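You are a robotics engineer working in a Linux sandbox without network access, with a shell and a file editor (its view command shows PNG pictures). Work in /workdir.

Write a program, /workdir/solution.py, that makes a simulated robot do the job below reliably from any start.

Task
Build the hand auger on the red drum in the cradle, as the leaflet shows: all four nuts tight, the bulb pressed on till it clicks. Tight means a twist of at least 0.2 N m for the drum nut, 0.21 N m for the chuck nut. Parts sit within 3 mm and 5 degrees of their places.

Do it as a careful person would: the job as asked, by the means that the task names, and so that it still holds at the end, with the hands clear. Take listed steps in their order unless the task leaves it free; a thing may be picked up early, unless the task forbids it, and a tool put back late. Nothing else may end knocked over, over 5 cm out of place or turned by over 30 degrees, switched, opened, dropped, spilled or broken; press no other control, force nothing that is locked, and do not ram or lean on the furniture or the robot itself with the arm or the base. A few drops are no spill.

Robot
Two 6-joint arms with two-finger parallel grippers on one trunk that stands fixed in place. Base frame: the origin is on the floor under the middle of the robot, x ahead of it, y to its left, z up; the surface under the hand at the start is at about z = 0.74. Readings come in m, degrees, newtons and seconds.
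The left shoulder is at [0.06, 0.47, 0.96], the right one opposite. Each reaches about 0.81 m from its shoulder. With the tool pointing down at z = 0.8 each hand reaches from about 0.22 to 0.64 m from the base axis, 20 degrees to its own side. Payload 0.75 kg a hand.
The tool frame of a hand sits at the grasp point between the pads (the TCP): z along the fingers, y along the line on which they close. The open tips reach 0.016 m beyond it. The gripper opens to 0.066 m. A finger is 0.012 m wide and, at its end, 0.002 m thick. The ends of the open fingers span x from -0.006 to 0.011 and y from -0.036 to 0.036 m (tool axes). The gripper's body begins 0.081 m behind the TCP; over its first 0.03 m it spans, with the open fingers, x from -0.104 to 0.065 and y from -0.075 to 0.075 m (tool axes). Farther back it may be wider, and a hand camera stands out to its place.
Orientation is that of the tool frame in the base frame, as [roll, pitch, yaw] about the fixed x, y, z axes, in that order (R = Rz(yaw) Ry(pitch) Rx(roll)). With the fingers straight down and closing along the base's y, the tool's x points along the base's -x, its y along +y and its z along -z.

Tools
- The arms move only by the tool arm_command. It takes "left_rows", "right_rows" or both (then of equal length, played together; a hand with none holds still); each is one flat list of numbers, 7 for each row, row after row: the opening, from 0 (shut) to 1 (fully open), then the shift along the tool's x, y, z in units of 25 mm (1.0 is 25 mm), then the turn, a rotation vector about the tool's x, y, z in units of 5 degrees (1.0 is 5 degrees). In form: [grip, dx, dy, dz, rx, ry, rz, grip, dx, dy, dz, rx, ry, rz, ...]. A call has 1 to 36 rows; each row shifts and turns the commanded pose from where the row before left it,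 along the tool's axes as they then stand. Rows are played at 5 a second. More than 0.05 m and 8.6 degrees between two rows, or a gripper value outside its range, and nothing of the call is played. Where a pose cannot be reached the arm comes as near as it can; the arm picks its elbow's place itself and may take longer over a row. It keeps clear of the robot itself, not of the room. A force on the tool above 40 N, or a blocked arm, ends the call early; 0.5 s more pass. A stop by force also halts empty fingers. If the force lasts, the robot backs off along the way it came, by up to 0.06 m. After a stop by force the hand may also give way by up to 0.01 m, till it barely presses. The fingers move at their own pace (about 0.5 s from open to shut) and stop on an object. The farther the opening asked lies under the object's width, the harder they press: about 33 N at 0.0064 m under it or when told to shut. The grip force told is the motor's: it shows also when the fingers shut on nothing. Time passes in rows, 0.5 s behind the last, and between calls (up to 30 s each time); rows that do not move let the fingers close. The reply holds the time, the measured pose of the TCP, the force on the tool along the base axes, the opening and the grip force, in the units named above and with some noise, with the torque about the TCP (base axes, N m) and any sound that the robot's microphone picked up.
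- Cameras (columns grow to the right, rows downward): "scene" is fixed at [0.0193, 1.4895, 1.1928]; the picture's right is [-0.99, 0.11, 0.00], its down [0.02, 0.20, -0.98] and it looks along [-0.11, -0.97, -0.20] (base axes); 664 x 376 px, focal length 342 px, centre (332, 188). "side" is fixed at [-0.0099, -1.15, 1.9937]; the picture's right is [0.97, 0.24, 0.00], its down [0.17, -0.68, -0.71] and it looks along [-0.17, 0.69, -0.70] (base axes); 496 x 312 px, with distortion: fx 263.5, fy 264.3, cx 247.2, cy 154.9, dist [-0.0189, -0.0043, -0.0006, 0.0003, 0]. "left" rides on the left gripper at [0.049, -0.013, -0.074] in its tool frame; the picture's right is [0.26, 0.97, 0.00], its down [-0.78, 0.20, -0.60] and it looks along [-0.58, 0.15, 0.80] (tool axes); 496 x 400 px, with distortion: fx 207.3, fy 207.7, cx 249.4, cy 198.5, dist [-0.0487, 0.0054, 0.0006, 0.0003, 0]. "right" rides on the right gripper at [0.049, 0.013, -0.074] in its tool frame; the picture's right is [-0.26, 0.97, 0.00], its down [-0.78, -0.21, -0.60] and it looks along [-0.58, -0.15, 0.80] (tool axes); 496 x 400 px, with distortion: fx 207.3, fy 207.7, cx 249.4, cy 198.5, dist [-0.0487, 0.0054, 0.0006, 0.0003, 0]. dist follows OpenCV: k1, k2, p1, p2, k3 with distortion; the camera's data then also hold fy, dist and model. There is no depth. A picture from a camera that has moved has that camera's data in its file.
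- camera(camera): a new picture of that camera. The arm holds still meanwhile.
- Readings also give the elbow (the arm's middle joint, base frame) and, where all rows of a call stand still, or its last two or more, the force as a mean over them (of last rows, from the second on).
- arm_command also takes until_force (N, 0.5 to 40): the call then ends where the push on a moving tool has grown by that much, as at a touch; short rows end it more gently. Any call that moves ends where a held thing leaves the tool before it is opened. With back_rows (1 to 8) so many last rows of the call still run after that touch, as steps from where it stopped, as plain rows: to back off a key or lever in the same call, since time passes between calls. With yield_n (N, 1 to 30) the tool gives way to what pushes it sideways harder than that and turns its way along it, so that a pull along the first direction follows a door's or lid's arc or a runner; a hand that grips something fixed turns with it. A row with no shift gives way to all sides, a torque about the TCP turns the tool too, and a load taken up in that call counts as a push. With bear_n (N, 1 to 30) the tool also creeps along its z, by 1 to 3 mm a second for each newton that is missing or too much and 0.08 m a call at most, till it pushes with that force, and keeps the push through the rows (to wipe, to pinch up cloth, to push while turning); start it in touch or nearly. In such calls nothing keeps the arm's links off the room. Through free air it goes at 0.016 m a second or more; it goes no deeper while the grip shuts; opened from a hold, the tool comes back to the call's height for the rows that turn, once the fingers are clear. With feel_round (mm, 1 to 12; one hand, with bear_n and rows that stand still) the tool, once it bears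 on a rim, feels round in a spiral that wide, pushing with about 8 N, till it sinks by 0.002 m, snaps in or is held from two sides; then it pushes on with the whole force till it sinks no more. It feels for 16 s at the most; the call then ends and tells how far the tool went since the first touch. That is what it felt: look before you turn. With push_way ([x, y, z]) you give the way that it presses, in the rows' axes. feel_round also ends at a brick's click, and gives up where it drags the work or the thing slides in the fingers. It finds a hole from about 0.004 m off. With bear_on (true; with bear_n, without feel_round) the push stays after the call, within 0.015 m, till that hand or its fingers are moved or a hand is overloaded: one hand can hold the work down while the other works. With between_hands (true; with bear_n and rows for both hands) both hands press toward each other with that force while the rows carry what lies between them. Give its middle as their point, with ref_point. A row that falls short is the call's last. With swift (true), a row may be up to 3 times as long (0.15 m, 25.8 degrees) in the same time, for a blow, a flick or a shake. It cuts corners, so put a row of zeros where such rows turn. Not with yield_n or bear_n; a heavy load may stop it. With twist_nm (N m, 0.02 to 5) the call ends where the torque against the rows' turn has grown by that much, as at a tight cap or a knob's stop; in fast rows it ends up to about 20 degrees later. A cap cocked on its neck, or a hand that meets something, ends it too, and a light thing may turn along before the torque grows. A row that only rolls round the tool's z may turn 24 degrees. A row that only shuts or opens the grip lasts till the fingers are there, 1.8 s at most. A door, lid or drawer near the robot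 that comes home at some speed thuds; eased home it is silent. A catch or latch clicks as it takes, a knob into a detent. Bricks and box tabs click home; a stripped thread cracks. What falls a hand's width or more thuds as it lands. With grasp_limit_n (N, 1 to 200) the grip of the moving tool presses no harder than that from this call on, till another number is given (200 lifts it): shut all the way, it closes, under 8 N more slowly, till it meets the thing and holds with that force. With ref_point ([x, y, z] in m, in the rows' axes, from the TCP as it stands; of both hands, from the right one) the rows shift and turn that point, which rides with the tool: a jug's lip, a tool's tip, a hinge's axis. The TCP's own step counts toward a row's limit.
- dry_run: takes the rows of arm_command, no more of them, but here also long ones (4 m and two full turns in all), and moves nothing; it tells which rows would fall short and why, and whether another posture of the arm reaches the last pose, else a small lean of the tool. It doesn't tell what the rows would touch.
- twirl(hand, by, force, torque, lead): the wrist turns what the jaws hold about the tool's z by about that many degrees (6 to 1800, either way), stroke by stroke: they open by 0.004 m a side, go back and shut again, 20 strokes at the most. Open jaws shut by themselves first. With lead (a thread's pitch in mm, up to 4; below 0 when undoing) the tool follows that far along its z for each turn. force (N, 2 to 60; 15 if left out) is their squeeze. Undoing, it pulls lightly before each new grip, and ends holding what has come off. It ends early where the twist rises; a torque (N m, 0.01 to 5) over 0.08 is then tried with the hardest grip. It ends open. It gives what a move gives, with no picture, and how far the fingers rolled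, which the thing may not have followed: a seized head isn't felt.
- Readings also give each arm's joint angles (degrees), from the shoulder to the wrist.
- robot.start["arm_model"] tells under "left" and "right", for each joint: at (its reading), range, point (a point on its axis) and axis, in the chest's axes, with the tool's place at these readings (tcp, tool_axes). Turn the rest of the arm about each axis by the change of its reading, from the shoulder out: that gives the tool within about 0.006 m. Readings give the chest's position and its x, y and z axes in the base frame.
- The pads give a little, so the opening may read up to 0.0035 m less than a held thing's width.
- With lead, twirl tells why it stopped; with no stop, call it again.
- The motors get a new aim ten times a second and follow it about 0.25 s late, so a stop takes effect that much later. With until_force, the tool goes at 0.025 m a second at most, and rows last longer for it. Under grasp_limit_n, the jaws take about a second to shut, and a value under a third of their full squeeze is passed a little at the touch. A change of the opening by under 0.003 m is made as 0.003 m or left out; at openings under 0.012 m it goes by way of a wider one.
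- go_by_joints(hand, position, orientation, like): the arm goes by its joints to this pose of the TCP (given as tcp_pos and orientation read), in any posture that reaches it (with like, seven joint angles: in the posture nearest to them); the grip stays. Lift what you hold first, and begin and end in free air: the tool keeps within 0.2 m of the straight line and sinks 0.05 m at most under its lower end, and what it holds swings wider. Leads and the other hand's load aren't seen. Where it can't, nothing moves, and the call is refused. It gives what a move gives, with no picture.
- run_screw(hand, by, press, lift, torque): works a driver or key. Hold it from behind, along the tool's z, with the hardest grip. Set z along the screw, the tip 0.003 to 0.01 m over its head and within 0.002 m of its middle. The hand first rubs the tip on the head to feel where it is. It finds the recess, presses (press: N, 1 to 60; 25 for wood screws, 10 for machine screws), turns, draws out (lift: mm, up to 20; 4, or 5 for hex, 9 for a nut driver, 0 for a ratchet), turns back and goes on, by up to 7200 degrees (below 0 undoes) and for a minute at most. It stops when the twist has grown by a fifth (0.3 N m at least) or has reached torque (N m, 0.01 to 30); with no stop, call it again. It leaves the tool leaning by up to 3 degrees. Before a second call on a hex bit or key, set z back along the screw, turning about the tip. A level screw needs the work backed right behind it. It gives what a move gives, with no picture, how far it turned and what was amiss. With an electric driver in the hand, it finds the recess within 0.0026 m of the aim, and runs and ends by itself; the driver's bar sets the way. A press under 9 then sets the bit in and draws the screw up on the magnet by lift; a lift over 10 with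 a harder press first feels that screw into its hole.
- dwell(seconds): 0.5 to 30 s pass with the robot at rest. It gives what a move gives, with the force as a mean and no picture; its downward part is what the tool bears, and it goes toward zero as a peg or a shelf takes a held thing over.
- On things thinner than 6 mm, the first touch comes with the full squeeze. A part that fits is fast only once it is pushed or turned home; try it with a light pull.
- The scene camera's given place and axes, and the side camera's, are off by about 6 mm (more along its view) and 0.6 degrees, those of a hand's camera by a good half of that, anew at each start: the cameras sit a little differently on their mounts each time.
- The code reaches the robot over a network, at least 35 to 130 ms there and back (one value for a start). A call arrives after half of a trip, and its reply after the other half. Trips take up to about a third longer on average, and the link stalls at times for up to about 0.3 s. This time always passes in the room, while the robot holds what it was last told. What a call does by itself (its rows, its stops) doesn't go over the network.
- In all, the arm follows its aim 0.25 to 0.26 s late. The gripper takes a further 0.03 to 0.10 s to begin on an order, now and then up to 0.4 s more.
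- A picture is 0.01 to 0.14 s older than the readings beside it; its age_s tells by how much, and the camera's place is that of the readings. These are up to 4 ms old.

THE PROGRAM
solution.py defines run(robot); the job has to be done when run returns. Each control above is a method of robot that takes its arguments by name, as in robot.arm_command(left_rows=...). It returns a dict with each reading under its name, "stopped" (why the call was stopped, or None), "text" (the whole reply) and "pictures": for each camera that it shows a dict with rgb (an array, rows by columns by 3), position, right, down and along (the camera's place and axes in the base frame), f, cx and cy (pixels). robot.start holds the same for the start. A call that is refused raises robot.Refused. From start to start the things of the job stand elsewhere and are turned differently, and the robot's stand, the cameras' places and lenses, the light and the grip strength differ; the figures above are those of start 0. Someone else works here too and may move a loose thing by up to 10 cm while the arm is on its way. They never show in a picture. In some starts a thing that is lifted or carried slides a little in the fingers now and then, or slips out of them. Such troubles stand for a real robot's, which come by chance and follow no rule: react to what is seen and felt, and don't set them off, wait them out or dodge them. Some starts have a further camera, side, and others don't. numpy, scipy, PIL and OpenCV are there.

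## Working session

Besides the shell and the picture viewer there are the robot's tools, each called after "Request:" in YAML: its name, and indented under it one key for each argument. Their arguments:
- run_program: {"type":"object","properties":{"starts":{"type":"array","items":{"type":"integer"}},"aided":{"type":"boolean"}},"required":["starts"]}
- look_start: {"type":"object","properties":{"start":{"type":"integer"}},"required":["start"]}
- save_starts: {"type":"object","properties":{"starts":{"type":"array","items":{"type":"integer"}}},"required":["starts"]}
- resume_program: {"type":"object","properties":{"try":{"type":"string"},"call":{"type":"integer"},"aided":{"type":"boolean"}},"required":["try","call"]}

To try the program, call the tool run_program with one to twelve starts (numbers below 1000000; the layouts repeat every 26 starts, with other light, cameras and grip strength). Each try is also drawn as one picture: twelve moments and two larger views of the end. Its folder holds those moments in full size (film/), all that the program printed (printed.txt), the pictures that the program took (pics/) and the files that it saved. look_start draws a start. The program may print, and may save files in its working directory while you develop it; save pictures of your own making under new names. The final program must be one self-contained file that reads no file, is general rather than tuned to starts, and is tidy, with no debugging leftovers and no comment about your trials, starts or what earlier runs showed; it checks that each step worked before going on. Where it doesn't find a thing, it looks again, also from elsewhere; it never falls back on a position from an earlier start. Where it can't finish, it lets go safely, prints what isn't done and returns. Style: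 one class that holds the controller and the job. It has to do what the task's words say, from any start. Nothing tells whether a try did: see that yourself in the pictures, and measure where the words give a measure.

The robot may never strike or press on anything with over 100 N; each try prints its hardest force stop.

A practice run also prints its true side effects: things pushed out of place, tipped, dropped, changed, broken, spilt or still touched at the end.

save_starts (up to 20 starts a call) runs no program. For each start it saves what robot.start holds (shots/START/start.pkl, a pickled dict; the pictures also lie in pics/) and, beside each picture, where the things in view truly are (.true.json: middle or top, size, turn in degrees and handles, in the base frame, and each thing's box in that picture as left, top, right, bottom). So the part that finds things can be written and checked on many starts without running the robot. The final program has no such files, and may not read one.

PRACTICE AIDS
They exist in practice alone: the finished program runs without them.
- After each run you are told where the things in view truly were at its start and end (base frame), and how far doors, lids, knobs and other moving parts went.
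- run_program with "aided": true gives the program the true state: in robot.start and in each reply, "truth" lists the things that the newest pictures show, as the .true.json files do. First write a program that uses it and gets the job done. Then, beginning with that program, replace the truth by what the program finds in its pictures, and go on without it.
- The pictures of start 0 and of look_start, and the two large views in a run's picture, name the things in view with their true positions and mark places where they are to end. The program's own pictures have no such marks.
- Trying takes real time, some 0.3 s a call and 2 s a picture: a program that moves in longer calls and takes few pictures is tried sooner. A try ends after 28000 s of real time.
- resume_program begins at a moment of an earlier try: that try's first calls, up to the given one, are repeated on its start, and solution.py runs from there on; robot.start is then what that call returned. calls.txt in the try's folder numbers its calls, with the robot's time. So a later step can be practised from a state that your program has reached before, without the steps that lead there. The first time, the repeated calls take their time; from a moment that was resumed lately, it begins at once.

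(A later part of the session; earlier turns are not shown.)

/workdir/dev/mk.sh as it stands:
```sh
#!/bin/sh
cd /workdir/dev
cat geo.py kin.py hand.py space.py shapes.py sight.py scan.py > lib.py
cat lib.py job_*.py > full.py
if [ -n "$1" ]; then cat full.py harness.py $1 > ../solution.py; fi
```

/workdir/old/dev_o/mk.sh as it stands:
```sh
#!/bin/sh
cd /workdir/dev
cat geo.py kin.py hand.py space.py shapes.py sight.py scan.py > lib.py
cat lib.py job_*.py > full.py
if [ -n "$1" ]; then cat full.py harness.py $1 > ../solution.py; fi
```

```bash
cd /workdir; sh dev/mk.sh; (cd tmp; timeout 560 python mock.py 1 > mock1.log 2>&1 &) ; sed -n 1,420p dev/full.py
```

```text
"""Builds the hand auger on the drum in its cradle.

The hand cameras are gauged on the fingers and the arms on the drum. Each part is then found by colour and outline, gripped,
lined up by sight and put on, in the leaflet's order; the nuts are turned till their twist is felt, and the bulb is pressed till
it clicks. Lengths are in metres and angles in degrees, and a pose is a 4 x 4 matrix in the base frame, unless said otherwise.
"""
from itertools import product
from types import SimpleNamespace as Bag

import cv2
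import numpy as np
from scipy.ndimage import distance_transform_edt, map_coordinates
from scipy.optimize import least_squares
from scipy.spatial import ConvexHull
from scipy.spatial.transform import Rotation

MM = 0.001
UP = np.array([0.0, 0.0, 1.0])


def first_of(options):
    return next((option for option in options if option is not None), None)


# ---------------------------------------------------------------- frames

def unit(v):
    return v / np.maximum(np.linalg.norm(v, axis=-1, keepdims=True), 1e-12)


def turn(axis, degrees):
    """Rotation matrix about the x, y or z axis."""
    c, s = np.cos(np.radians(degrees)), np.sin(np.radians(degrees))
    if axis == 'x':
        return np.array([[1, 0, 0], [0, c, -s], [0, s, c]])
    if axis == 'y':
        return np.array([[c, 0, s], [0, 1, 0], [-s, 0, c]])
    return np.array([[c, -s, 0], [s, c, 0], [0, 0, 1]])


def spin(vector):
    """Rotation matrix of a rotation vector in degrees."""
    return cv2.Rodrigues(np.radians(np.asarray(vector, float)))[0]


def spin_of(rotation):
    return np.degrees(Rotation.from_matrix(rotation).as_rotvec())


def righting(direction):
    """The least rotation that takes a direction straight up."""
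    axis = np.cross(direction, UP)
    return spin(unit(axis) * np.degrees(np.arctan2(np.linalg.norm(axis), direction[2])))


def pose(position=(0, 0, 0), rotation=np.eye(3)):
    matrix = np.zeros(rotation.shape[:-2] + (4, 4))
    matrix[..., :3, :3], matrix[..., :3, 3], matrix[..., 3, 3] = rotation, position, 1
    return matrix


def inverse(matrix):
    return pose(-matrix[:3, :3].T @ matrix[:3, 3], matrix[:3, :3].T)


def carry(matrix, points):
    return np.asarray(points) @ matrix[:3, :3].T + matrix[:3, 3]


def nudged(matrix, change):
    """A pose shifted (m) and turned (degrees) about its own origin, along the outer axes."""
    return pose(matrix[:3, 3] + change[:3], spin(change[3:6]) @ matrix[:3, :3])


def wrap(degrees, period=360):
    return (degrees + period / 2) % period - period / 2


def heading(v):
    return np.degrees(np.arctan2(v[1], v[0]))


def polar(radius, degrees, z=0.0):
    return np.array([radius * np.cos(np.radians(degrees)), radius * np.sin(np.radians(degrees)), z])


# ---------------------------------------------------------------- solids

def lathe(outline, at=(0, 0, 0)):
    """A solid of revolution about z from a closed (radius, height) outline in mm."""
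    return Bag(outline=np.array(outline, float) * MM, at=np.array(at, float) * MM)


def hull(corners):
    """A convex solid from its corners in mm."""
    points = np.array(corners, float) * MM
    convex = ConvexHull(points)
    edges = []
    for face, (simplex, neighbours) in enumerate(zip(convex.simplices, convex.neighbors)):
        for k, other in enumerate(neighbours):
            if other > face and convex.equations[face, :3] @ convex.equations[other, :3] < 0.995:
                edges.append((*points[np.delete(simplex, k)], convex.equations[face, :3], convex.equations[other, :3]))
    return Bag(outline=None, planes=np.unique(convex.equations.round(7), axis=0), edges=np.array(edges), points=points)


def wire(*lines):
    """Bare straight edges between corners in mm, which hide nothing."""
    return Bag(outline=None, planes=None, lines=np.array(lines, float) * MM)


def placed(shape, place):
    """The solids of an upright shape, moved to a place."""
    return [hull(carry(place, solid.points) / MM) if solid.outline is None else Bag(outline=solid.outline, at=carry(place, solid.at))
            for solid in shape]


def cast(shape, origin, rays):
    """Distance along each unit ray to the first surface of a shape (a list of solids)."""
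    nearest = np.full(len(rays), np.inf)
    with np.errstate(all='ignore'):
        for solid in shape:
            if solid.outline is None and solid.planes is None:
                continue
            if solid.outline is None:
                slope = rays @ solid.planes[:, :3].T
                t = -(solid.planes[:, :3] @ origin + solid.planes[:, 3]) / slope
                enter, leave = np.where(slope < 0, t, 0).max(1), np.where(slope >= 0, t, np.inf).min(1)
                nearest = np.minimum(nearest, np.where((enter < leave) & (enter > 0), enter, np.inf))
                continue
            o = origin - solid.at
            a, b, c = (rays[:, :2] ** 2).sum(1), rays[:, :2] @ o[:2], o[:2] @ o[:2]
            for (r0, z0), (r1, z1) in zip(solid.outline, np.roll(solid.outline, -1, 0)):
                if z0 == z1:
                    t = (z0 - o[2]) / rays[:, 2]
                    square = a * t * t + 2 * b * t + c
                    hits = [(t, (square - r0 * r0) * (square - r1 * r1) <= 0)]
                elif r0 or r1:
                    k = (r1 - r0) / (z1 - z0)
                    u, v = k * rays[:, 2], r0 + k * (o[2] - z0)
                    root = np.sqrt((b - u * v) ** 2 - (a - u * u) * (c - v * v))
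                    both = [(u * v - b + s * root) / (a - u * u) for s in (-1, 1)]
                    hits = [(t, (o[2] + t * rays[:, 2] - z0) * (o[2] + t * rays[:, 2] - z1) <= 0) for t in both]
                else:
                    continue
                for t, valid in hits:
                    nearest = np.where(valid & (t > 0) & (t < nearest), t, nearest)
    return nearest


def edge_points(shape, eye, spacing):
    """Points and tangents on the creases and limbs of a shape as it is seen from the eye; a soft crease has a short tangent."""
    points, tangents = [], []

    def line(a, b):
        count = int(np.linalg.norm(np.cross(b - a, unit(a - eye))) / spacing + 0.5)
        if count:
            points.append(a + np.outer((np.arange(count) + 0.5) / count, b - a))
            tangents.append(np.tile(unit(b - a), (count, 1)))

    for solid in shape:
        if solid.outline is None and solid.planes is None:
            for a, b in solid.lines:
                line(a, b)
            continue
        if solid.outline is None:
            for a, b, one, two in solid.edges:
                facing = one @ (eye - a), two @ (eye - a)
                if max(facing) > 0 and (min(facing) < 0 or one @ two < 0.6):
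                    line(a, b)
            continue
        o = eye - solid.at
        sides = unit(np.roll(solid.outline, -1, 0) - solid.outline)
        for (r0, z0), (r1, z1), bend in zip(solid.outline, np.roll(solid.outline, -1, 0), (sides * np.roll(sides, 1, 0)).sum(1)):
            if r0:
                angles = np.linspace(0, 2 * np.pi, max(10, int(2 * np.pi * r0 / spacing)), endpoint=False)
                ring = np.c_[np.cos(angles), np.sin(angles), 0 * angles]
                points.append(solid.at + r0 * ring + z0 * UP)
                tangents.append(np.cross(UP, ring) * (1 if bend < 0.85 else 0.1))
            if z1 > z0 and (r0 or r1):
                cosine = (r0 + (r1 - r0) / (z1 - z0) * (o[2] - z0)) / max(np.hypot(o[0], o[1]), 1e-9)
                for side in (-1, 1) if abs(cosine) < 1 else ():
                    angle = heading(o) + side * np.degrees(np.arccos(cosine))
                    line(solid.at + polar(r0, angle, z0), solid.at + polar(r1, angle, z1))
    return np.vstack(points), np.vstack(tangents)


# ---------------------------------------------------------------- pictures

def make_view(picture):
    """A picture with its lens and its camera's pose as read."""
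    rotation = Rotation.from_matrix(np.array([picture['right'], picture['down'], picture['along']]).T).as_matrix()
    return Bag(rgb=np.asarray(picture['rgb']).astype(np.float32), pose=pose(picture['position'], rotation),
               focal=np.array([picture['f'], picture.get('fy', picture['f'])]),
               centre=np.array([picture['cx'], picture['cy']]), dist=np.array(picture.get('dist', np.zeros(5)), float))


def distort(view, xy):
    k1, k2, p1, p2, k3 = view.dist
    x, y = xy[..., 0], xy[..., 1]
    r = np.minimum(x * x + y * y, 4)
    scale = 1 + r * (k1 + r * (k2 + r * k3))
    return np.stack([x * scale + 2 * p1 * x * y + p2 * (r + 2 * x * x), y * scale + 2 * p2 * x * y + p1 * (r + 2 * y * y)], -1)


def project(view, points):
    """Pixels of points that are given in the camera's frame."""
    return distort(view, points[..., :2] / np.maximum(points[..., 2:], 1e-4)) * view.focal + view.centre - 0.5


def rays_of(view, pixels):
    wanted = (np.asarray(pixels, float) + 0.5 - view.centre) / view.focal
    xy = wanted
    for _ in range(6):
        xy = xy + wanted - distort(view, xy)
    return unit(np.concatenate([xy, np.ones_like(xy[..., :1])], -1))


def sample(image, pixels):
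    flat = np.asarray(pixels, np.float32).reshape(len(pixels), -1, 2)
    values = cv2.remap(image, flat, None, cv2.INTER_LINEAR, borderMode=cv2.BORDER_REPLICATE)
    return values.reshape(pixels.shape[:-1] + image.shape[2:])


def depth_of(things, rays):
    """Distance to the nearest of some (shape, pose in the camera's frame) along each ray."""
    depth = np.full(len(rays), np.inf)
    for shape, place in things:
        depth = np.minimum(depth, cast(shape, inverse(place)[:3, 3], rays @ place[:3, :3]))
    return depth


def contour(view, shape, place, screens=(), step=2.5):
    """The visible edges of a shape at a pose in the camera's frame; screens may hide some of them."""
    eye = inverse(place)[:3, 3]
    local, tangents = edge_points(shape, eye, step * np.linalg.norm(eye) / view.focal[0])
    points = carry(place, local)
    pixels = project(view, points)
    along = project(view, carry(place, local + 1e-4 * tangents)) - pixels
    normals = unit(along[:, ::-1] * [1, -1])
    reach = np.linalg.norm(points, axis=1)
    keep = (points[:, 2] > 0.01) & (pixels > 4).all(1) & (pixels < np.array(view.rgb.shape[1::-1]) - 5).all(1)
    local, pixels, normals, reach = local[keep], pixels[keep], normals[keep], reach[keep]
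    sharp = np.linalg.norm(tangents[keep], axis=1) > 0.5
    offsets = np.array([-0.1, 0.1, -1.5, 1.5])
    rays = rays_of(view, pixels + offsets[:, None, None] * normals).reshape(-1, 3)
    own = depth_of([(shape, place)], rays).reshape(4, -1) - reach
    other = depth_of(screens, rays).reshape(4, -1) - reach
    slack = 0.004 * reach + 0.3 * MM
    keep = (own[:2].max(0) > -slack) & (other.min(0) > -3 * MM)
    side = np.isinf(own[1]).astype(int) - np.isinf(own[0])
    inner = (side == 0) & np.isfinite(own).any(0)
    keep &= ~inner | np.isfinite(own).all(0) & sharp
    normals = normals * np.where(side < 0, -1, 1)[:, None]
    return Bag(local=local[keep], pixels=pixels[keep], normals=normals[keep], outer=~inner[keep])


def edge_strength(view, pixels, normals, reach):
    """Colour slope across each edge point, every half pixel within reach of it."""
    steps = np.arange(-reach - 1, reach + 1.01, 0.5)
    line = pixels[:, None] + steps[:, None] * normals[:, None]
    aside = normals[:, None, ::-1] * [1, -1]
    colours = sum(sample(view.rgb, line + k * aside) for k in (-0.9, 0, 0.9)) / 3
    slope = (colours[:, 4:] + colours[:, 3:-1] - colours[:, 1:-3] - colours[:, :-4]) / 3
    return steps[2:-2], np.linalg.norm(slope, axis=2)


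def match_edges(view, edges, reach):
    """For each edge point the offset to the picture's likeliest edge, and how much to trust it."""
    steps, strength = edge_strength(view, edges.pixels, edges.normals, np.ceil(reach) + 1)
    left, middle, right = strength[:, :-2], strength[:, 1:-1], strength[:, 2:]
    score = ((middle >= left) & (middle > right)) * middle / (middle + 25) * np.exp(-(steps[1:-1] / reach) ** 2)
    rows, best = np.arange(len(score)), score.argmax(1)
    a, b, c = left[rows, best], middle[rows, best], right[rows, best]
    offset = steps[1:-1][best] + 0.25 * (a - c) / np.minimum(a - 2 * b + c, -1e-6)
    trust = (score[rows, best] > 0) * np.clip((b - 4) / 12, 0, 1)
    return np.where(trust > 0, offset, 0), trust


def fit(layout, spread, reaches=(5, 3, 2, 1.5, 1.5), start=None):
    """Fits parameters so that modelled edges meet those in the pictures.

    layout(x) lists (view, shape, pose in the camera's frame, screens); spread is each parameter's prior deviation from zero.
    """
    spread = np.array(spread, float)
    x = np.zeros(len(spread)) if start is None else np.array(start, float)
    result = Bag(x=x, score=0.0, scores=[0.0] * len(layout(x)), covariance=np.diag(spread ** 2))
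    for reach in reaches:
        items = layout(x)
        varied = [layout(x + 0.01 * spread * e) for e in np.eye(len(x))]
        slopes, offsets, weights, scores = [], [], [], []
        for k, (view, shape, place, screens) in enumerate(items):
            edges = contour(view, shape, place, screens)
            if len(edges.local) < 3:
                scores.append(0.0)
                continue
            offset, trust = match_edges(view, edges, reach)
            moved = np.array([project(view, carry(other[k][2], edges.local)) for other in varied])
            slopes.append(((moved - edges.pixels) * edges.normals).sum(2).T / 0.01)
            offsets.append(offset)
            weights.append(trust * np.where(edges.outer, 1.0, 0.4))
            scores.append(np.average(trust * (abs(offset) < 1), weights=np.where(edges.outer, 1.0, 0.2)))
        if not slopes:
            return result
        slope, offset, weight = np.vstack(slopes), np.concatenate(offsets), np.concatenate(weights)
        step = np.zeros(len(x))
        for scale in np.array([1, 0.6, 0.4, 0.3, 0.3]) * reach:
            w = weight / (1 + ((offset - slope @ step) / scale) ** 2) ** 2
            normal = slope.T @ (slope * w[:, None]) + np.eye(len(x))
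            step = np.linalg.solve(normal, slope.T @ (w * offset) - x / spread)
        x = x + step * spread
        result = Bag(x=x, score=float(np.mean(scores)), scores=scores, covariance=np.linalg.inv(normal) * np.outer(spread, spread))
    return result


def best_shift(view, edges, reach):
    """The shift in the picture, within reach, that lays the edge points best on edges."""
    smooth = cv2.GaussianBlur(view.rgb, (0, 0), 1.0)
    dx, dy = (cv2.copyMakeBorder(cv2.Sobel(smooth, -1, k, 1 - k, scale=1 / 8), *[reach + 1] * 4, cv2.BORDER_CONSTANT) for k in (1, 0))
    total = np.zeros((2 * reach + 1,) * 2)
    for (u, v), (nx, ny), outer in zip(edges.pixels.round().astype(int) + 1, edges.normals, edges.outer):
        window = slice(v, v + 2 * reach + 1), slice(u, u + 2 * reach + 1)
        across = np.linalg.norm(dx[window] * nx + dy[window] * ny, axis=2)
        along = np.linalg.norm(dx[window] * ny - dy[window] * nx, axis=2)
        total += (1.0 if outer else 0.4) * np.maximum(across - along, 0) / (across + 8)
    v, u = np.unravel_index(total.argmax(), total.shape)
    return np.array([u, v]) - reach, total.max() / max(np.where(edges.outer, 1.0, 0.4).sum(), 1)


# ---------------------------------------------------------------- the arms

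UPPER_ARM, FOREARM, HAND = np.array([0.0595, 0.0, 0.3]), 0.3, 0.1997
LOWEST = np.array([-105, -50, 16, -170, 8, -172.0])
HIGHEST = np.array([105, 69, 145, 170, 123, 172.0])
STIFFNESS = np.array([1.9, 1.9, 3.3, 0.7, 1.1, 0.4])
FRICTION = np.array([0.28, 2.2, 1.6, 0.1, 0.24, 0.05])
LIMB_WEIGHTS, SHOULDER_TORQUE = (19.6, 10.5, 2.9), 10.2
IDLE_TORQUE = np.array([0, -0.6, -0.1, 0, 0, 0])
SAG = np.array([0, 2.3, 0.7, 1.0, -1.0, 0])
ONSET = np.array([0.05, 0.03, 0.2, 0.3, 0.3, 0.3])
DOWN = np.diag([-1.0, 1.0, -1.0])
OPENING = 0.066


def chain(arm, q):
    """The elbow, the wrist, the six joint axes and the tool's pose at some joint angles."""
    waist = turn('z', q[0])
    elbow = arm.shoulder + waist @ turn('y', q[1]) @ UPPER_ARM
    forearm = waist @ turn('y', q[1] + q[2]) @ turn('z', q[3])
    wrist = elbow + FOREARM * forearm[:, 2]
    tool = forearm @ turn('y', q[4]) @ turn('z', q[5])
    axes = np.array([UP, waist[:, 1], waist[:, 1], forearm[:, 2], forearm[:, 1], tool[:, 2]])
    return elbow, wrist, axes, pose(wrist + HAND * tool[:, 2], tool)


def forward(arm, q):
    return chain(arm, q)[3]


def jacobian(arm, q, point=(0, 0, 0)):
    """Shift (m) of a point of the tool and turn (degrees) of the tool for a degree of each joint."""
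    elbow, wrist, axes, tool = chain(arm, q)
    levers = carry(tool, point) - np.array([arm.shoulder, arm.shoulder, elbow, wrist, wrist, wrist])
    return np.vstack([np.radians(np.cross(axes, levers)).T, axes.T])


def backward(arm, tool, beyond=np.nan):
    """Joint angles for a tool pose, or for each in a list; where the arm is too short, its bend is the one given."""
    x, y, z = (tool[..., :3, 3] - HAND * tool[..., :3, 2] - arm.shoulder).T
    upper, kink = np.linalg.norm(UPPER_ARM), np.arctan2(UPPER_ARM[0], UPPER_ARM[2])
    cosine = (x * x + y * y + z * z - upper ** 2 - FOREARM ** 2) / (2 * upper * FOREARM)
    bend, waist = np.where(abs(cosine) < 1, np.arccos(np.clip(cosine, -1, 1)), beyond), np.arctan2(y, x)
    lean = np.arctan2(np.hypot(x, y), z) - np.arctan2(FOREARM * np.sin(bend), upper + FOREARM * np.cos(bend))
    c, s, axes = np.cos(waist), np.sin(waist), tool[..., :3, :3].T
    out, aside = c * axes[:, 0] + s * axes[:, 1], c * axes[:, 1] - s * axes[:, 0]
    c, s = np.cos(lean + bend), np.sin(lean + bend)
    under, along = c * out - s * axes[:, 2], s * out + c * axes[:, 2]
    return np.degrees([waist, lean - kink, bend + kink, np.arctan2(aside[2], under[2]), np.arccos(np.clip(along[2], -1, 1)),
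                       np.arctan2(along[1], -along[0])]).T


def shoulder_torque(q, weight):
    """What the shoulder bears (N m) with a weight in the fingers."""
    lean, dip, roll, bend = np.radians([q[..., 1], q[..., 1] + q[..., 2], q[..., 3], q[..., 4]])
    levers = (UPPER_ARM[2] * np.sin(lean) + UPPER_ARM[0] * np.cos(lean), FOREARM * np.sin(dip),
              HAND * (np.cos(dip) * np.sin(bend) * np.cos(roll) + np.sin(dip) * np.cos(bend)))
    return sum((limb + weight) * lever for limb, lever in zip(LIMB_WEIGHTS, levers))


def strain(q, weight=0.0, push=0.0):
    """How badly an arm does fine work with a weight or a push: stretched, with a straight wrist or near a joint's end."""
    cost = np.maximum(45 - q[..., 2], 0) / 15 + np.maximum(27 - q[..., 2], 0) / 4 + (weight + push) * np.maximum(60 - q[..., 2], 0) / 40
    cost = cost + np.maximum(30 - q[..., 4], 0) / 10 + abs(q[..., 3]) / 120
    cost = cost + np.maximum(abs(q) - HIGHEST + 12, 0)[..., 3:].sum(-1) / 6 + np.maximum(q[..., 1] - HIGHEST[1] + 3, 0) / 3
    overload = np.maximum(shoulder_torque(q, weight) - SHOULDER_TORQUE, 0) * (weight > 0)
    return np.where(((LOWEST < q) & (q < HIGHEST)).all(-1) & (overload < 1.8), cost + 4 * overload, np.inf)


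def attitude(azimuth, tilt, roll=0.0):
    """A tool that points down, leant by tilt so that its fingers point toward the azimuth, then rolled."""
    return turn('z', azimuth) @ turn('y', -tilt) @ DOWN @ turn('z', roll)


def between(a, b, share):
    change = spin_of(b[:3, :3] @ a[:3, :3].T)
    return nudged(a, share * np.r_[b[:3, 3] - a[:3, 3], change])


def apart(a, b):
    """Distance (m) and angle (degrees) between two poses."""
    cosine = (np.trace(a[:3, :3].T @ b[:3, :3]) - 1) / 2
    return np.linalg.norm(a[:3, 3] - b[:3, 3]), np.degrees(np.arccos(np.clip(cosine, -1, 1)))


# ---------------------------------------------------------------- the gripper

FINGERS = [[hull([(x, side * y, z) for x, y, z in [(-3.1, 0, 16), (6.65, 0, 16), (-3.1, 1.9, 16), (6.65, 1.9, 16),
                                                    (-27, 6.6, -50), (22, 6.6, -50), (-27, 31, -50), (20, 31, -50)]]),
            hull([(x, side * y, z) for x, z in [(12, -24), (27, -33), (32, -42), (30, -51), (24, -75), (-22, -75), (-27, -50)]
                  for y in (1.6 - z / 10, 34)])] for side in (1, -1)]
FINGER_EDGES = [[wire([(-3.75, side * 0.13, 14.2), (-19, side * 4.4, -28)], [(-0.7, 0, 16), (4.2, 0, 16)],
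```

```bash
cd /workdir; cat dev/job_2.py
```

```text
    # ------------------------------------------------------------ putting parts on the drum

    def add(self, thing, seat):
        """Counts a part as built in, at a place in the drum's frame."""
        thing.seat, thing.place = seat, self.drum.place @ seat

    def built(self, but):
        """The shape of what has been built, without the coil."""
        return [solid for thing in self.things if thing.seat is not None and thing.kind is not COIL and thing is not but
                for solid in placed(thing.kind.shape, thing.seat)]

    def post_witness(self, arm, target):
        """Brings the other hand's camera to where it sees a point from the side; tells that arm, or None."""
        other, space = self.other(arm), self.space(hand=arm)
        self.set_grip(other, OPENING, 0)
        ahead = heading(self.tool(arm)[:3, 1]) - 90
        for swing in sorted((-30, -15, 0, 15, 30), key=lambda s: abs(wrap(heading(target - other.shoulder) + s - ahead - 90, 180))):
            tool = self.vantage(other, target, swing, 42, 0, np.array([-0.02, 0, 0.085]), space)
            if tool is not None and np.linalg.norm(tool[:3, 3] - target) < 0.2:
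                self.travel(other, tool, alone=False)
                return other
        return None

    def inspect(self, arm, witness=None, part=None):
        """Fits the drum's place as an arm reckons it and the cable's place in the drum.

        With them goes the held part's place in the fingers, or else the seat of a part that has been put on.
        """
        views = [self.look(looker) for looker in (arm, witness) if looker]
        tool, shape, thing, middle = self.tool(arm), self.built(part), arm.held, pose(self.drum.place[:3, 3] + UP * 0.1)
        coil = next((other for other in self.things if other.kind is COIL and other.seat is not None), None)
        fingers = [(FINGERS[k], tool @ pose([0, side * arm.opening / 2, 0])) for k, side in enumerate((1, -1))]

        def layout(x):
            drum, items = nudged(self.drum.place, x), []
            bodies = [(shape, drum)] + ([(CABLE, drum @ pose([*x[6:8], coil.seat[2, 3]]))] if coil else [])
            bodies += [(thing.kind.shape, tool @ self.regrasped(thing, x[8:14]) @ thing.grasp)] if thing else []
            bodies += [(part.kind.shape, drum @ nudged(part.seat, x[8:14]))] if part else []
            for view in views:
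                eye = inverse(view.pose if view.arm is arm else nudged(middle, x[14:]) @ inverse(middle) @ view.pose)
                seen = [(solids, eye @ place) for solids, place in bodies]
                screens = view.screens + [(solids, eye @ place) for solids, place in fingers if view.arm is not arm]
                items += [(view, *body, screens + [other for other in seen if other is not body]) for body in seen]
            return items

        loose = [0.3 * MM, 0.3 * MM, 3 * MM, 0.3, 0.3, 3] if part else [MM, 0.4 * MM, MM, 0.5, 1, 0.5]
        slack = min(CABLE_SLACK.get(other.kind.name, 2 * MM) for other in self.things if other.seat is not None)
        spread = [2 * MM] * 3 + [0.4, 0.4, 2] + [slack] * 2 + loose + [3 * MM] * 3 + [0.5] * 3
        start, found = np.zeros(20), None
        start[6:8] = np.clip(coil.seat[:2, 3], -slack, slack) if coil else 0
        if witness:
            view, solids, place, screens = next(item for item in layout(start) if item[0].arm is witness)
            shift = best_shift(view, contour(view, solids, place, screens, 4), 14)[0]
            start[14:17] = -view.pose[:3, :2] @ shift * place[2, 3] / view.focal[0]
        for yaw in (0, -2.5, 2.5):
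            start[5] = yaw
            result = fit(layout, spread, (7, 5, 3, 2, 1.5, 1.5), start)
            found = result if found is None or result.scores[0] > found.scores[0] else found
            if found.scores[0] > 0.6:
                break
        doubt = {'grip': 4 * np.eye(20)[13], 'chuck': 4 * MM * np.eye(20)[10]}.get(part and part.kind.name)
        if thing and witness and found.scores[-1] < 0.7:
            farther = 4 * MM * unit((tool @ thing.grasp - views[0].pose)[:3, 3])
            doubt = np.r_[farther, np.zeros(11), farther, np.zeros(3)]
        if doubt is not None:
            found = max((fit(layout, spread, (4, 3, 2, 1.5), found.x + sign * doubt) for sign in (0, -1, 1)),
                        key=lambda result: result.scores[-1] + (result.score if thing else 0))
        if thing:
            own = [(item, score) for item, score in zip(layout(found.x), found.scores) if item[1] is thing.kind.shape]
            thing.grasp, thing.score = self.regrasped(thing, found.x[8:14]) @ thing.grasp, max(score for _, score in own)
            if thing.score < 0.6:
                self.fit_grasp(arm, [(view, place @ inverse(thing.grasp), screens) for (view, _, place, screens), _ in own])
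        if part:
            self.add(part, nudged(part.seat, found.x[8:14] * [0, 0, 1, 0, 0, 1]))
        if coil:
            self.add(coil, pose([*found.x[6:8], coil.seat[2, 3]]))
        found.site = nudged(self.drum.place, found.x)
        return found

    def on_cable(self, seat):
        """A seat moved sideways onto the cable."""
        coil = next(thing for thing in self.things if thing.kind is COIL)
        return pose([*coil.seat[:2, 3], seat[2, 3]], seat[:3, :3])

    def dock(self, arm, witness, seat, level, depth, cable=False, mouth=0.0, turning=(0.5, 0.5, 0.5)):
        """Lines the held part up above a level where it meets something, and lowers it past that by some depth.

        The seat is its place in the drum's frame, the level a height above that, and the mouth the height on the part that
        meets the other thing. It tells the tool's pose for the part on its seat.
        """
        thing, site, doubts = arm.held, self.drum.place, 0
        for attempt, offset in enumerate(SEARCH):
            if attempt or -self.miss(arm, site @ seat @ inverse(thing.grasp), PAD)[2] > level + 0.012:
                self.line(arm, pose(UP * (level + 0.006)) @ site @ seat @ inverse(thing.grasp), 0.012)
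                if self.gauge_grasp(arm) > 0.003:
                    self.line(arm, pose(UP * (level + 0.006)) @ site @ seat @ inverse(thing.grasp), 0.012)
            grasp, site = thing.grasp, self.inspect(arm, witness).site
            doubts += thing.score < CLEARLY
            if doubts > 1:
                raise Trouble(f'it is not clear how the {thing.kind.name} sits in the fingers')
            if thing.score < CLEARLY or self.slip(thing, grasp, thing.grasp) > 0.004:
                continue
            seat = self.on_cable(seat) if cable else seat
            goal, point = site @ seat @ inverse(thing.grasp), carry(thing.grasp, UP * mouth)
            goal = pose(turn('z', heading(goal[:3, 1]) - 90) @ offset) @ goal
            self.settle(arm, pose(UP * (level + 0.003)) @ goal, point, 0.4 * MM, turning=turning)
            if self.lower(arm, pose(UP * (level - depth)) @ goal, point, 0.005) < min(depth - 0.004, 0.008):
                return goal
        raise Trouble(f'the {thing.kind.name} does not go on')

    def target(self, thing):
        """The goal of a part on the drum; the pistol grip can be turned there later, but hardly from behind a far drum."""
        goal = self.goal(thing, self.drum.place @ thing.step.seat, thing.step.low, thing.step.high)
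        if thing.kind is GRIP:
            far = min(np.hypot(*(self.drum.place[:2, 3] - arm.shoulder[:2])) for arm in self.arms) > 0.545
            goal.spin_cost = lambda turned: abs(wrap(turned)) / 35 + (abs(wrap(turned)) > 2.5) + 5 * far * (wrap(turned) > 32)
        return goal

    def present(self, thing):
        """Fetches a part and holds it above its seat; tells the arm, and the seat turned as the part is."""
        goal = self.target(thing)
        arm = self.fetch(thing, goal)
        return arm, thing.step.seat @ self.bring(arm, goal)

    def seated(self, thing, seat, slack=0.0025):
        """Looks whether a part sits at a seat or within some slack of it; if so it counts as built in."""
        place = thing.place
        for side in (0, 40):
            self.add(thing, seat)
            if self.view_work(thing, side).scores[-1] > CLEARLY and abs(thing.seat[2, 3] - seat[2, 3]) < slack:
                self.add(thing, pose([*thing.seat[:2, 3], seat[2, 3]], thing.seat[:3, :3] if thing.kind is GRIP else seat[:3, :3]))
                return True
        thing.place, thing.seat = place, None
        return False

    def push_home(self, arm, thing, place):
        """Pushes the pistol grip, which hangs on the neck at a place, down to its seat with the fingertips on its sleeve."""
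        rotation, top = self.tool(arm)[:3, :3], place[:3, 3] + UP * GRIP.posts[0, 4]
        tool = pose(top - rotation @ TIP, rotation)
        self.line(arm, pose(UP * 0.008) @ tool, 0.01)
        self.set_grip(arm, GRIP.width - 0.007)
        self.settle(arm, pose(UP * 0.005) @ tool, TIP, MM, tries=3)
        for _ in range(2):
            self.lower(arm, pose(UP * ((thing.place - place)[2, 3] - 0.003)) @ tool, TIP, 0.012)
        self.set_grip(arm, GRIP.width + 0.008)
        self.lift(arm, 0.025)

    def let_be(self, arm, seat, margin=0.008, slack=0.0025):
        """Lets go of the held part on the drum and checks that it has got to its seat."""
        thing, thuds, place = arm.held, self.thuds, self.tool(arm) @ arm.held.grasp
        self.release(arm, self.drum.place @ seat, margin)
        if thing.kind is GRIP and (place - thing.place)[2, 3] > 0.006:
            self.push_home(arm, thing, place)
        if self.thuds > thuds or not self.seated(thing, seat, slack):
            thing.place = None
            raise Trouble(f'the {thing.kind.name} does not sit in its place')

    def seat_coil(self, thing):
        """Lays the coil into the drum; a hand that cannot see the drum, or has missed it, is watched by the other."""
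        arm, seat = self.present(thing)
        site, foot = self.drum.place, thing.grasp[:3, 3]
        for attempt in range(5):
            self.line(arm, pose(UP * 0.03) @ site @ seat @ inverse(thing.grasp), 0.008)
            self.gauge_grasp(arm)
            if attempt or self.tool(arm)[2, 2] > -0.7:
                site = self.inspect(arm, self.post_witness(arm, site[:3, 3] + UP * 0.045)).site
            tool = pose(polar(2 * MM * (attempt > 1), 120 * attempt)) @ site @ seat @ inverse(thing.grasp)
            self.settle(arm, pose(UP * 0.026) @ tool, foot, 0.7 * MM, 2 * MM)
            if self.lower(arm, pose(-UP * 0.004) @ tool, foot, 0.012) < 0.014:
                return self.let_be(arm, seat, 0.025, 0.004)
        raise Trouble('the coil does not go into the drum')

    def seat_cover(self, thing):
        arm, seat = self.present(thing)
        witness = self.post_witness(arm, self.drum.place[:3, 3] + UP * 0.07)
        tool = self.dock(arm, witness, seat, 0.13, 0.055, True, 0.06)
        self.lower(arm, pose(UP * 0.035) @ tool, thing.grasp[:3, 3])
        tool = self.dock(arm, witness, seat, 0.0205, 0.01, turning=(0.5, 0.5, 1.5))
        if self.lower(arm, pose(-UP * 0.004) @ tool, thing.grasp[:3, 3], 0.008) > 0.007:
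            raise Trouble('the cover does not go down onto the drum')
        self.let_be(arm, np.eye(4), 0.012)

    def slide_on(self, thing):
        """Puts a part over the cable and slides it down to its seat."""
        arm, seat = self.present(thing)
        witness = self.post_witness(arm, self.drum.place[:3, 3] + UP * (thing.step.level - 0.015))
        tool = self.dock(arm, witness, seat, thing.step.level - seat[2, 3], 0.009, thing.kind is COLLET)
        body, space = hand_points(arm.side, thing.kind.width + 0.008), self.space()
        heights = np.arange(0, thing.step.low, 0.002)
        low = next((z for z in heights if clearance(space, pose(UP * z) @ tool[None], body) > 2 * MM), thing.step.low)
        self.lower(arm, pose(UP * (low or -0.004)) @ tool, thing.grasp[:3, 3], 0.012)
        self.let_be(arm, pose(UP * 0.006 * (thing.kind is CHUCK)) @ seat, slack=0.004 if thing.kind is CHUCK else 0.003)

    def plan_swing(self, thing):
        """The arm, the poses of its shut fingers and the angle for the next push on the pistol grip's handle."""
        now, space, best = heading(thing.seat[:3, 0]), self.space([thing]), (np.inf,)
        whole = wrap(HANDLE - now)
        sweeps = set(np.clip(whole, [-100, -40], [100, 40]))
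        for back, sweep, radius, arm in product((0.027, 0.048), sweeps, (0.085, 0.105, 0.055), self.arms):
            start, end = np.degrees(np.arcsin(np.array([back, 0.017]) / radius))
            points = [carry(self.drum.place, polar(radius, now + np.sign(sweep) * angle, thing.seat[2, 3] + 0.0385 - 0.17 * radius))
                      for angle in np.linspace(-start, abs(sweep) - end, 3 + int(abs(sweep) / 5))]
            ahead = heading(self.drum.place[:3, 3] - arm.shoulder)
            for swing, tilt in product(range(-80, 81, 20), (10, 25, 40, 55, 70)):
                path = np.array([hand_at(point, TIP, ahead + swing, tilt) for point in points])
                cost = abs(whole - sweep) / 30 + tilt / 50 + 20 * abs(radius - 0.09) + 200 * (back - 0.027)
                if cost < best[0] and misses(carry(inverse(thing.place) @ path[0], hand_points(arm.side, 0)), GRIP.posts):
                    best = min(best, (cost + self.stance(arm, path[None], 0, space)[0], arm, path, sweep), key=lambda way: way[0])
        if best[0] == np.inf:
            raise Trouble('the handle of the pistol grip is out of reach')
        return best[1:]

    def swing_handle(self, thing):
        """Pushes the pistol grip's handle round with the shut fingers till it points as in the leaflet."""
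        for attempt in range(10):
            self.view_work(thing, 0, np.array([0.055, 0, 0.025]), (15, 25, 35, 50))
            if abs(wrap(HANDLE - heading(thing.seat[:3, 0]))) < 2 + 0.2 * attempt:
                return
            arm, path, sweep = self.plan_swing(thing)
            self.set_grip(arm, 0, 0)
            self.travel(arm, pose(UP * 0.025) @ path[0])
            self.line(arm, path[0], 0.01)
            self.settle(arm, path[0], TIP, MM, tries=2)
            self.follow(arm, [self.joints(arm, tool) for tool in path[1:]], 0.008)
            self.line(arm, pose(UP * 0.025 + 0.004 * unit((path[-2] - path[-1])[:3, 3])) @ self.tool(arm), 0.012)
            self.add(thing, thing.seat @ pose(rotation=turn('z', sweep)))
        raise Trouble('the pistol grip does not point as in the leaflet')

    def view_work(self, thing, side, point=np.zeros(3), tilts=(35, 50, 20)):
        """Looks at a point of a part that has been put on, from ahead or else from some degrees to the side, and fits its seat."""
        target, space = carry(thing.place, point), self.space()
        arms = sorted(self.arms, key=lambda arm: np.linalg.norm(arm.shoulder - target) + 0.1 * arm.parked)
        for swings, arm, tilt in product(((side, -side, 20, -20), (0, 45, -45, 70, -70)), arms, tilts):
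            tool = first_of(self.vantage(arm, target, swing, tilt, 0, np.array([-0.02, 0, 0.1]), space) for swing in swings)
            if tool is not None:
                self.set_grip(arm, OPENING, 0)
                self.travel(arm, tool)
                return self.inspect(arm, part=thing)
        raise Trouble(f'the {thing.kind.name} cannot be looked at')

    def bear(self, arm, tool, point, forces, give):
        """Pushes down at a pose with growing forces till something snaps; tells whether it did, or None if the tool slid off."""
        q, snapped = self.joints(arm, tool), False
        for force in forces:
            self.drive(arm, [(q, -UP * (force - 2)), (q, -UP * force)], 2)
            miss = self.miss(arm, tool, point)
            snapped = any(sound in self.reply['text'] for sound in ('snap', 'click'))
            if snapped or np.linalg.norm(miss[:3]) > give:
                snapped = snapped or None
                break
        self.drive(arm, [(arm.q, -UP * force * share) for share in (0.6, 0.3, 0)])
        return snapped

    def set_bulb(self, thing):
        """Sets the bulb on the cable's end, and tries with a light push that it is borne there."""
        arm, seat = self.present(thing)
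        witness = self.post_witness(arm, self.drum.place[:3, 3] + UP * (CABLE_TOP - 0.02))
        for _ in range(3):
            tool = self.dock(arm, witness, seat, CABLE_TOP - seat[2, 3], 0.006, True)
            if self.bear(arm, pose(UP * 0.0025) @ tool, thing.grasp[:3, 3], (3, 5), 0.008) is not None:
                return self.let_be(arm, self.on_cable(pose(UP * 0.0025) @ seat), slack=0.006)
            self.line(arm, pose(UP * 0.022) @ tool, 0.008)
            self.gauge_grasp(arm)
        raise Trouble('the bulb does not go onto the cable')

    def press_bulb(self, thing):
        """Pushes on the bulb's top with the shut fingertips till it clicks."""
        if thing.seat is None:
            self.set_bulb(thing)
        top, best = UP * BULB.shape[0].outline[-1, 1], (np.inf,)
        for arm, swing, tilt in product(self.arms, (0, -25, 25), (15, 25, 35, 45, 55)):
            azimuth = heading(thing.place[:3, 3] - arm.shoulder) + swing
            path = np.array([hand_at(carry(thing.place, top) + UP * rise, TIP, azimuth, tilt) for rise in (0, 0.03)])
            cost = self.stance(arm, path[None], 0, self.space([thing]))[0] + tilt / 40 + abs(swing) / 50
            best = min(best, (cost, arm, azimuth, tilt), key=lambda way: way[0])
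        if best[0] == np.inf:
            raise Trouble('the bulb is out of reach')
        _, arm, azimuth, tilt = best
        for _ in range(3):
            self.set_grip(arm, 0.03, 0)
            self.travel(arm, hand_at(carry(thing.place, top) + UP * 0.012, TIP, azimuth, tilt))
            site = self.inspect(arm, self.post_witness(arm, thing.place[:3, 3]), thing).site
            tool = hand_at(carry(site @ thing.seat, top), TIP, azimuth, tilt)
            self.set_grip(arm, 0, 0)
            self.settle(arm, pose(UP * 0.004) @ tool, TIP, 0.7 * MM)
            snapped = self.bear(arm, tool, TIP, range(4, 31, 3), 0.006)
            self.line(arm, pose(UP * 0.025) @ tool, 0.01)
            if snapped:
                return self.add(thing, self.on_cable(thing.step.seat))
            if not self.seated(thing, thing.seat, 0.006):
                thing.place = None
                break
        raise Trouble('the bulb does not click on')
```

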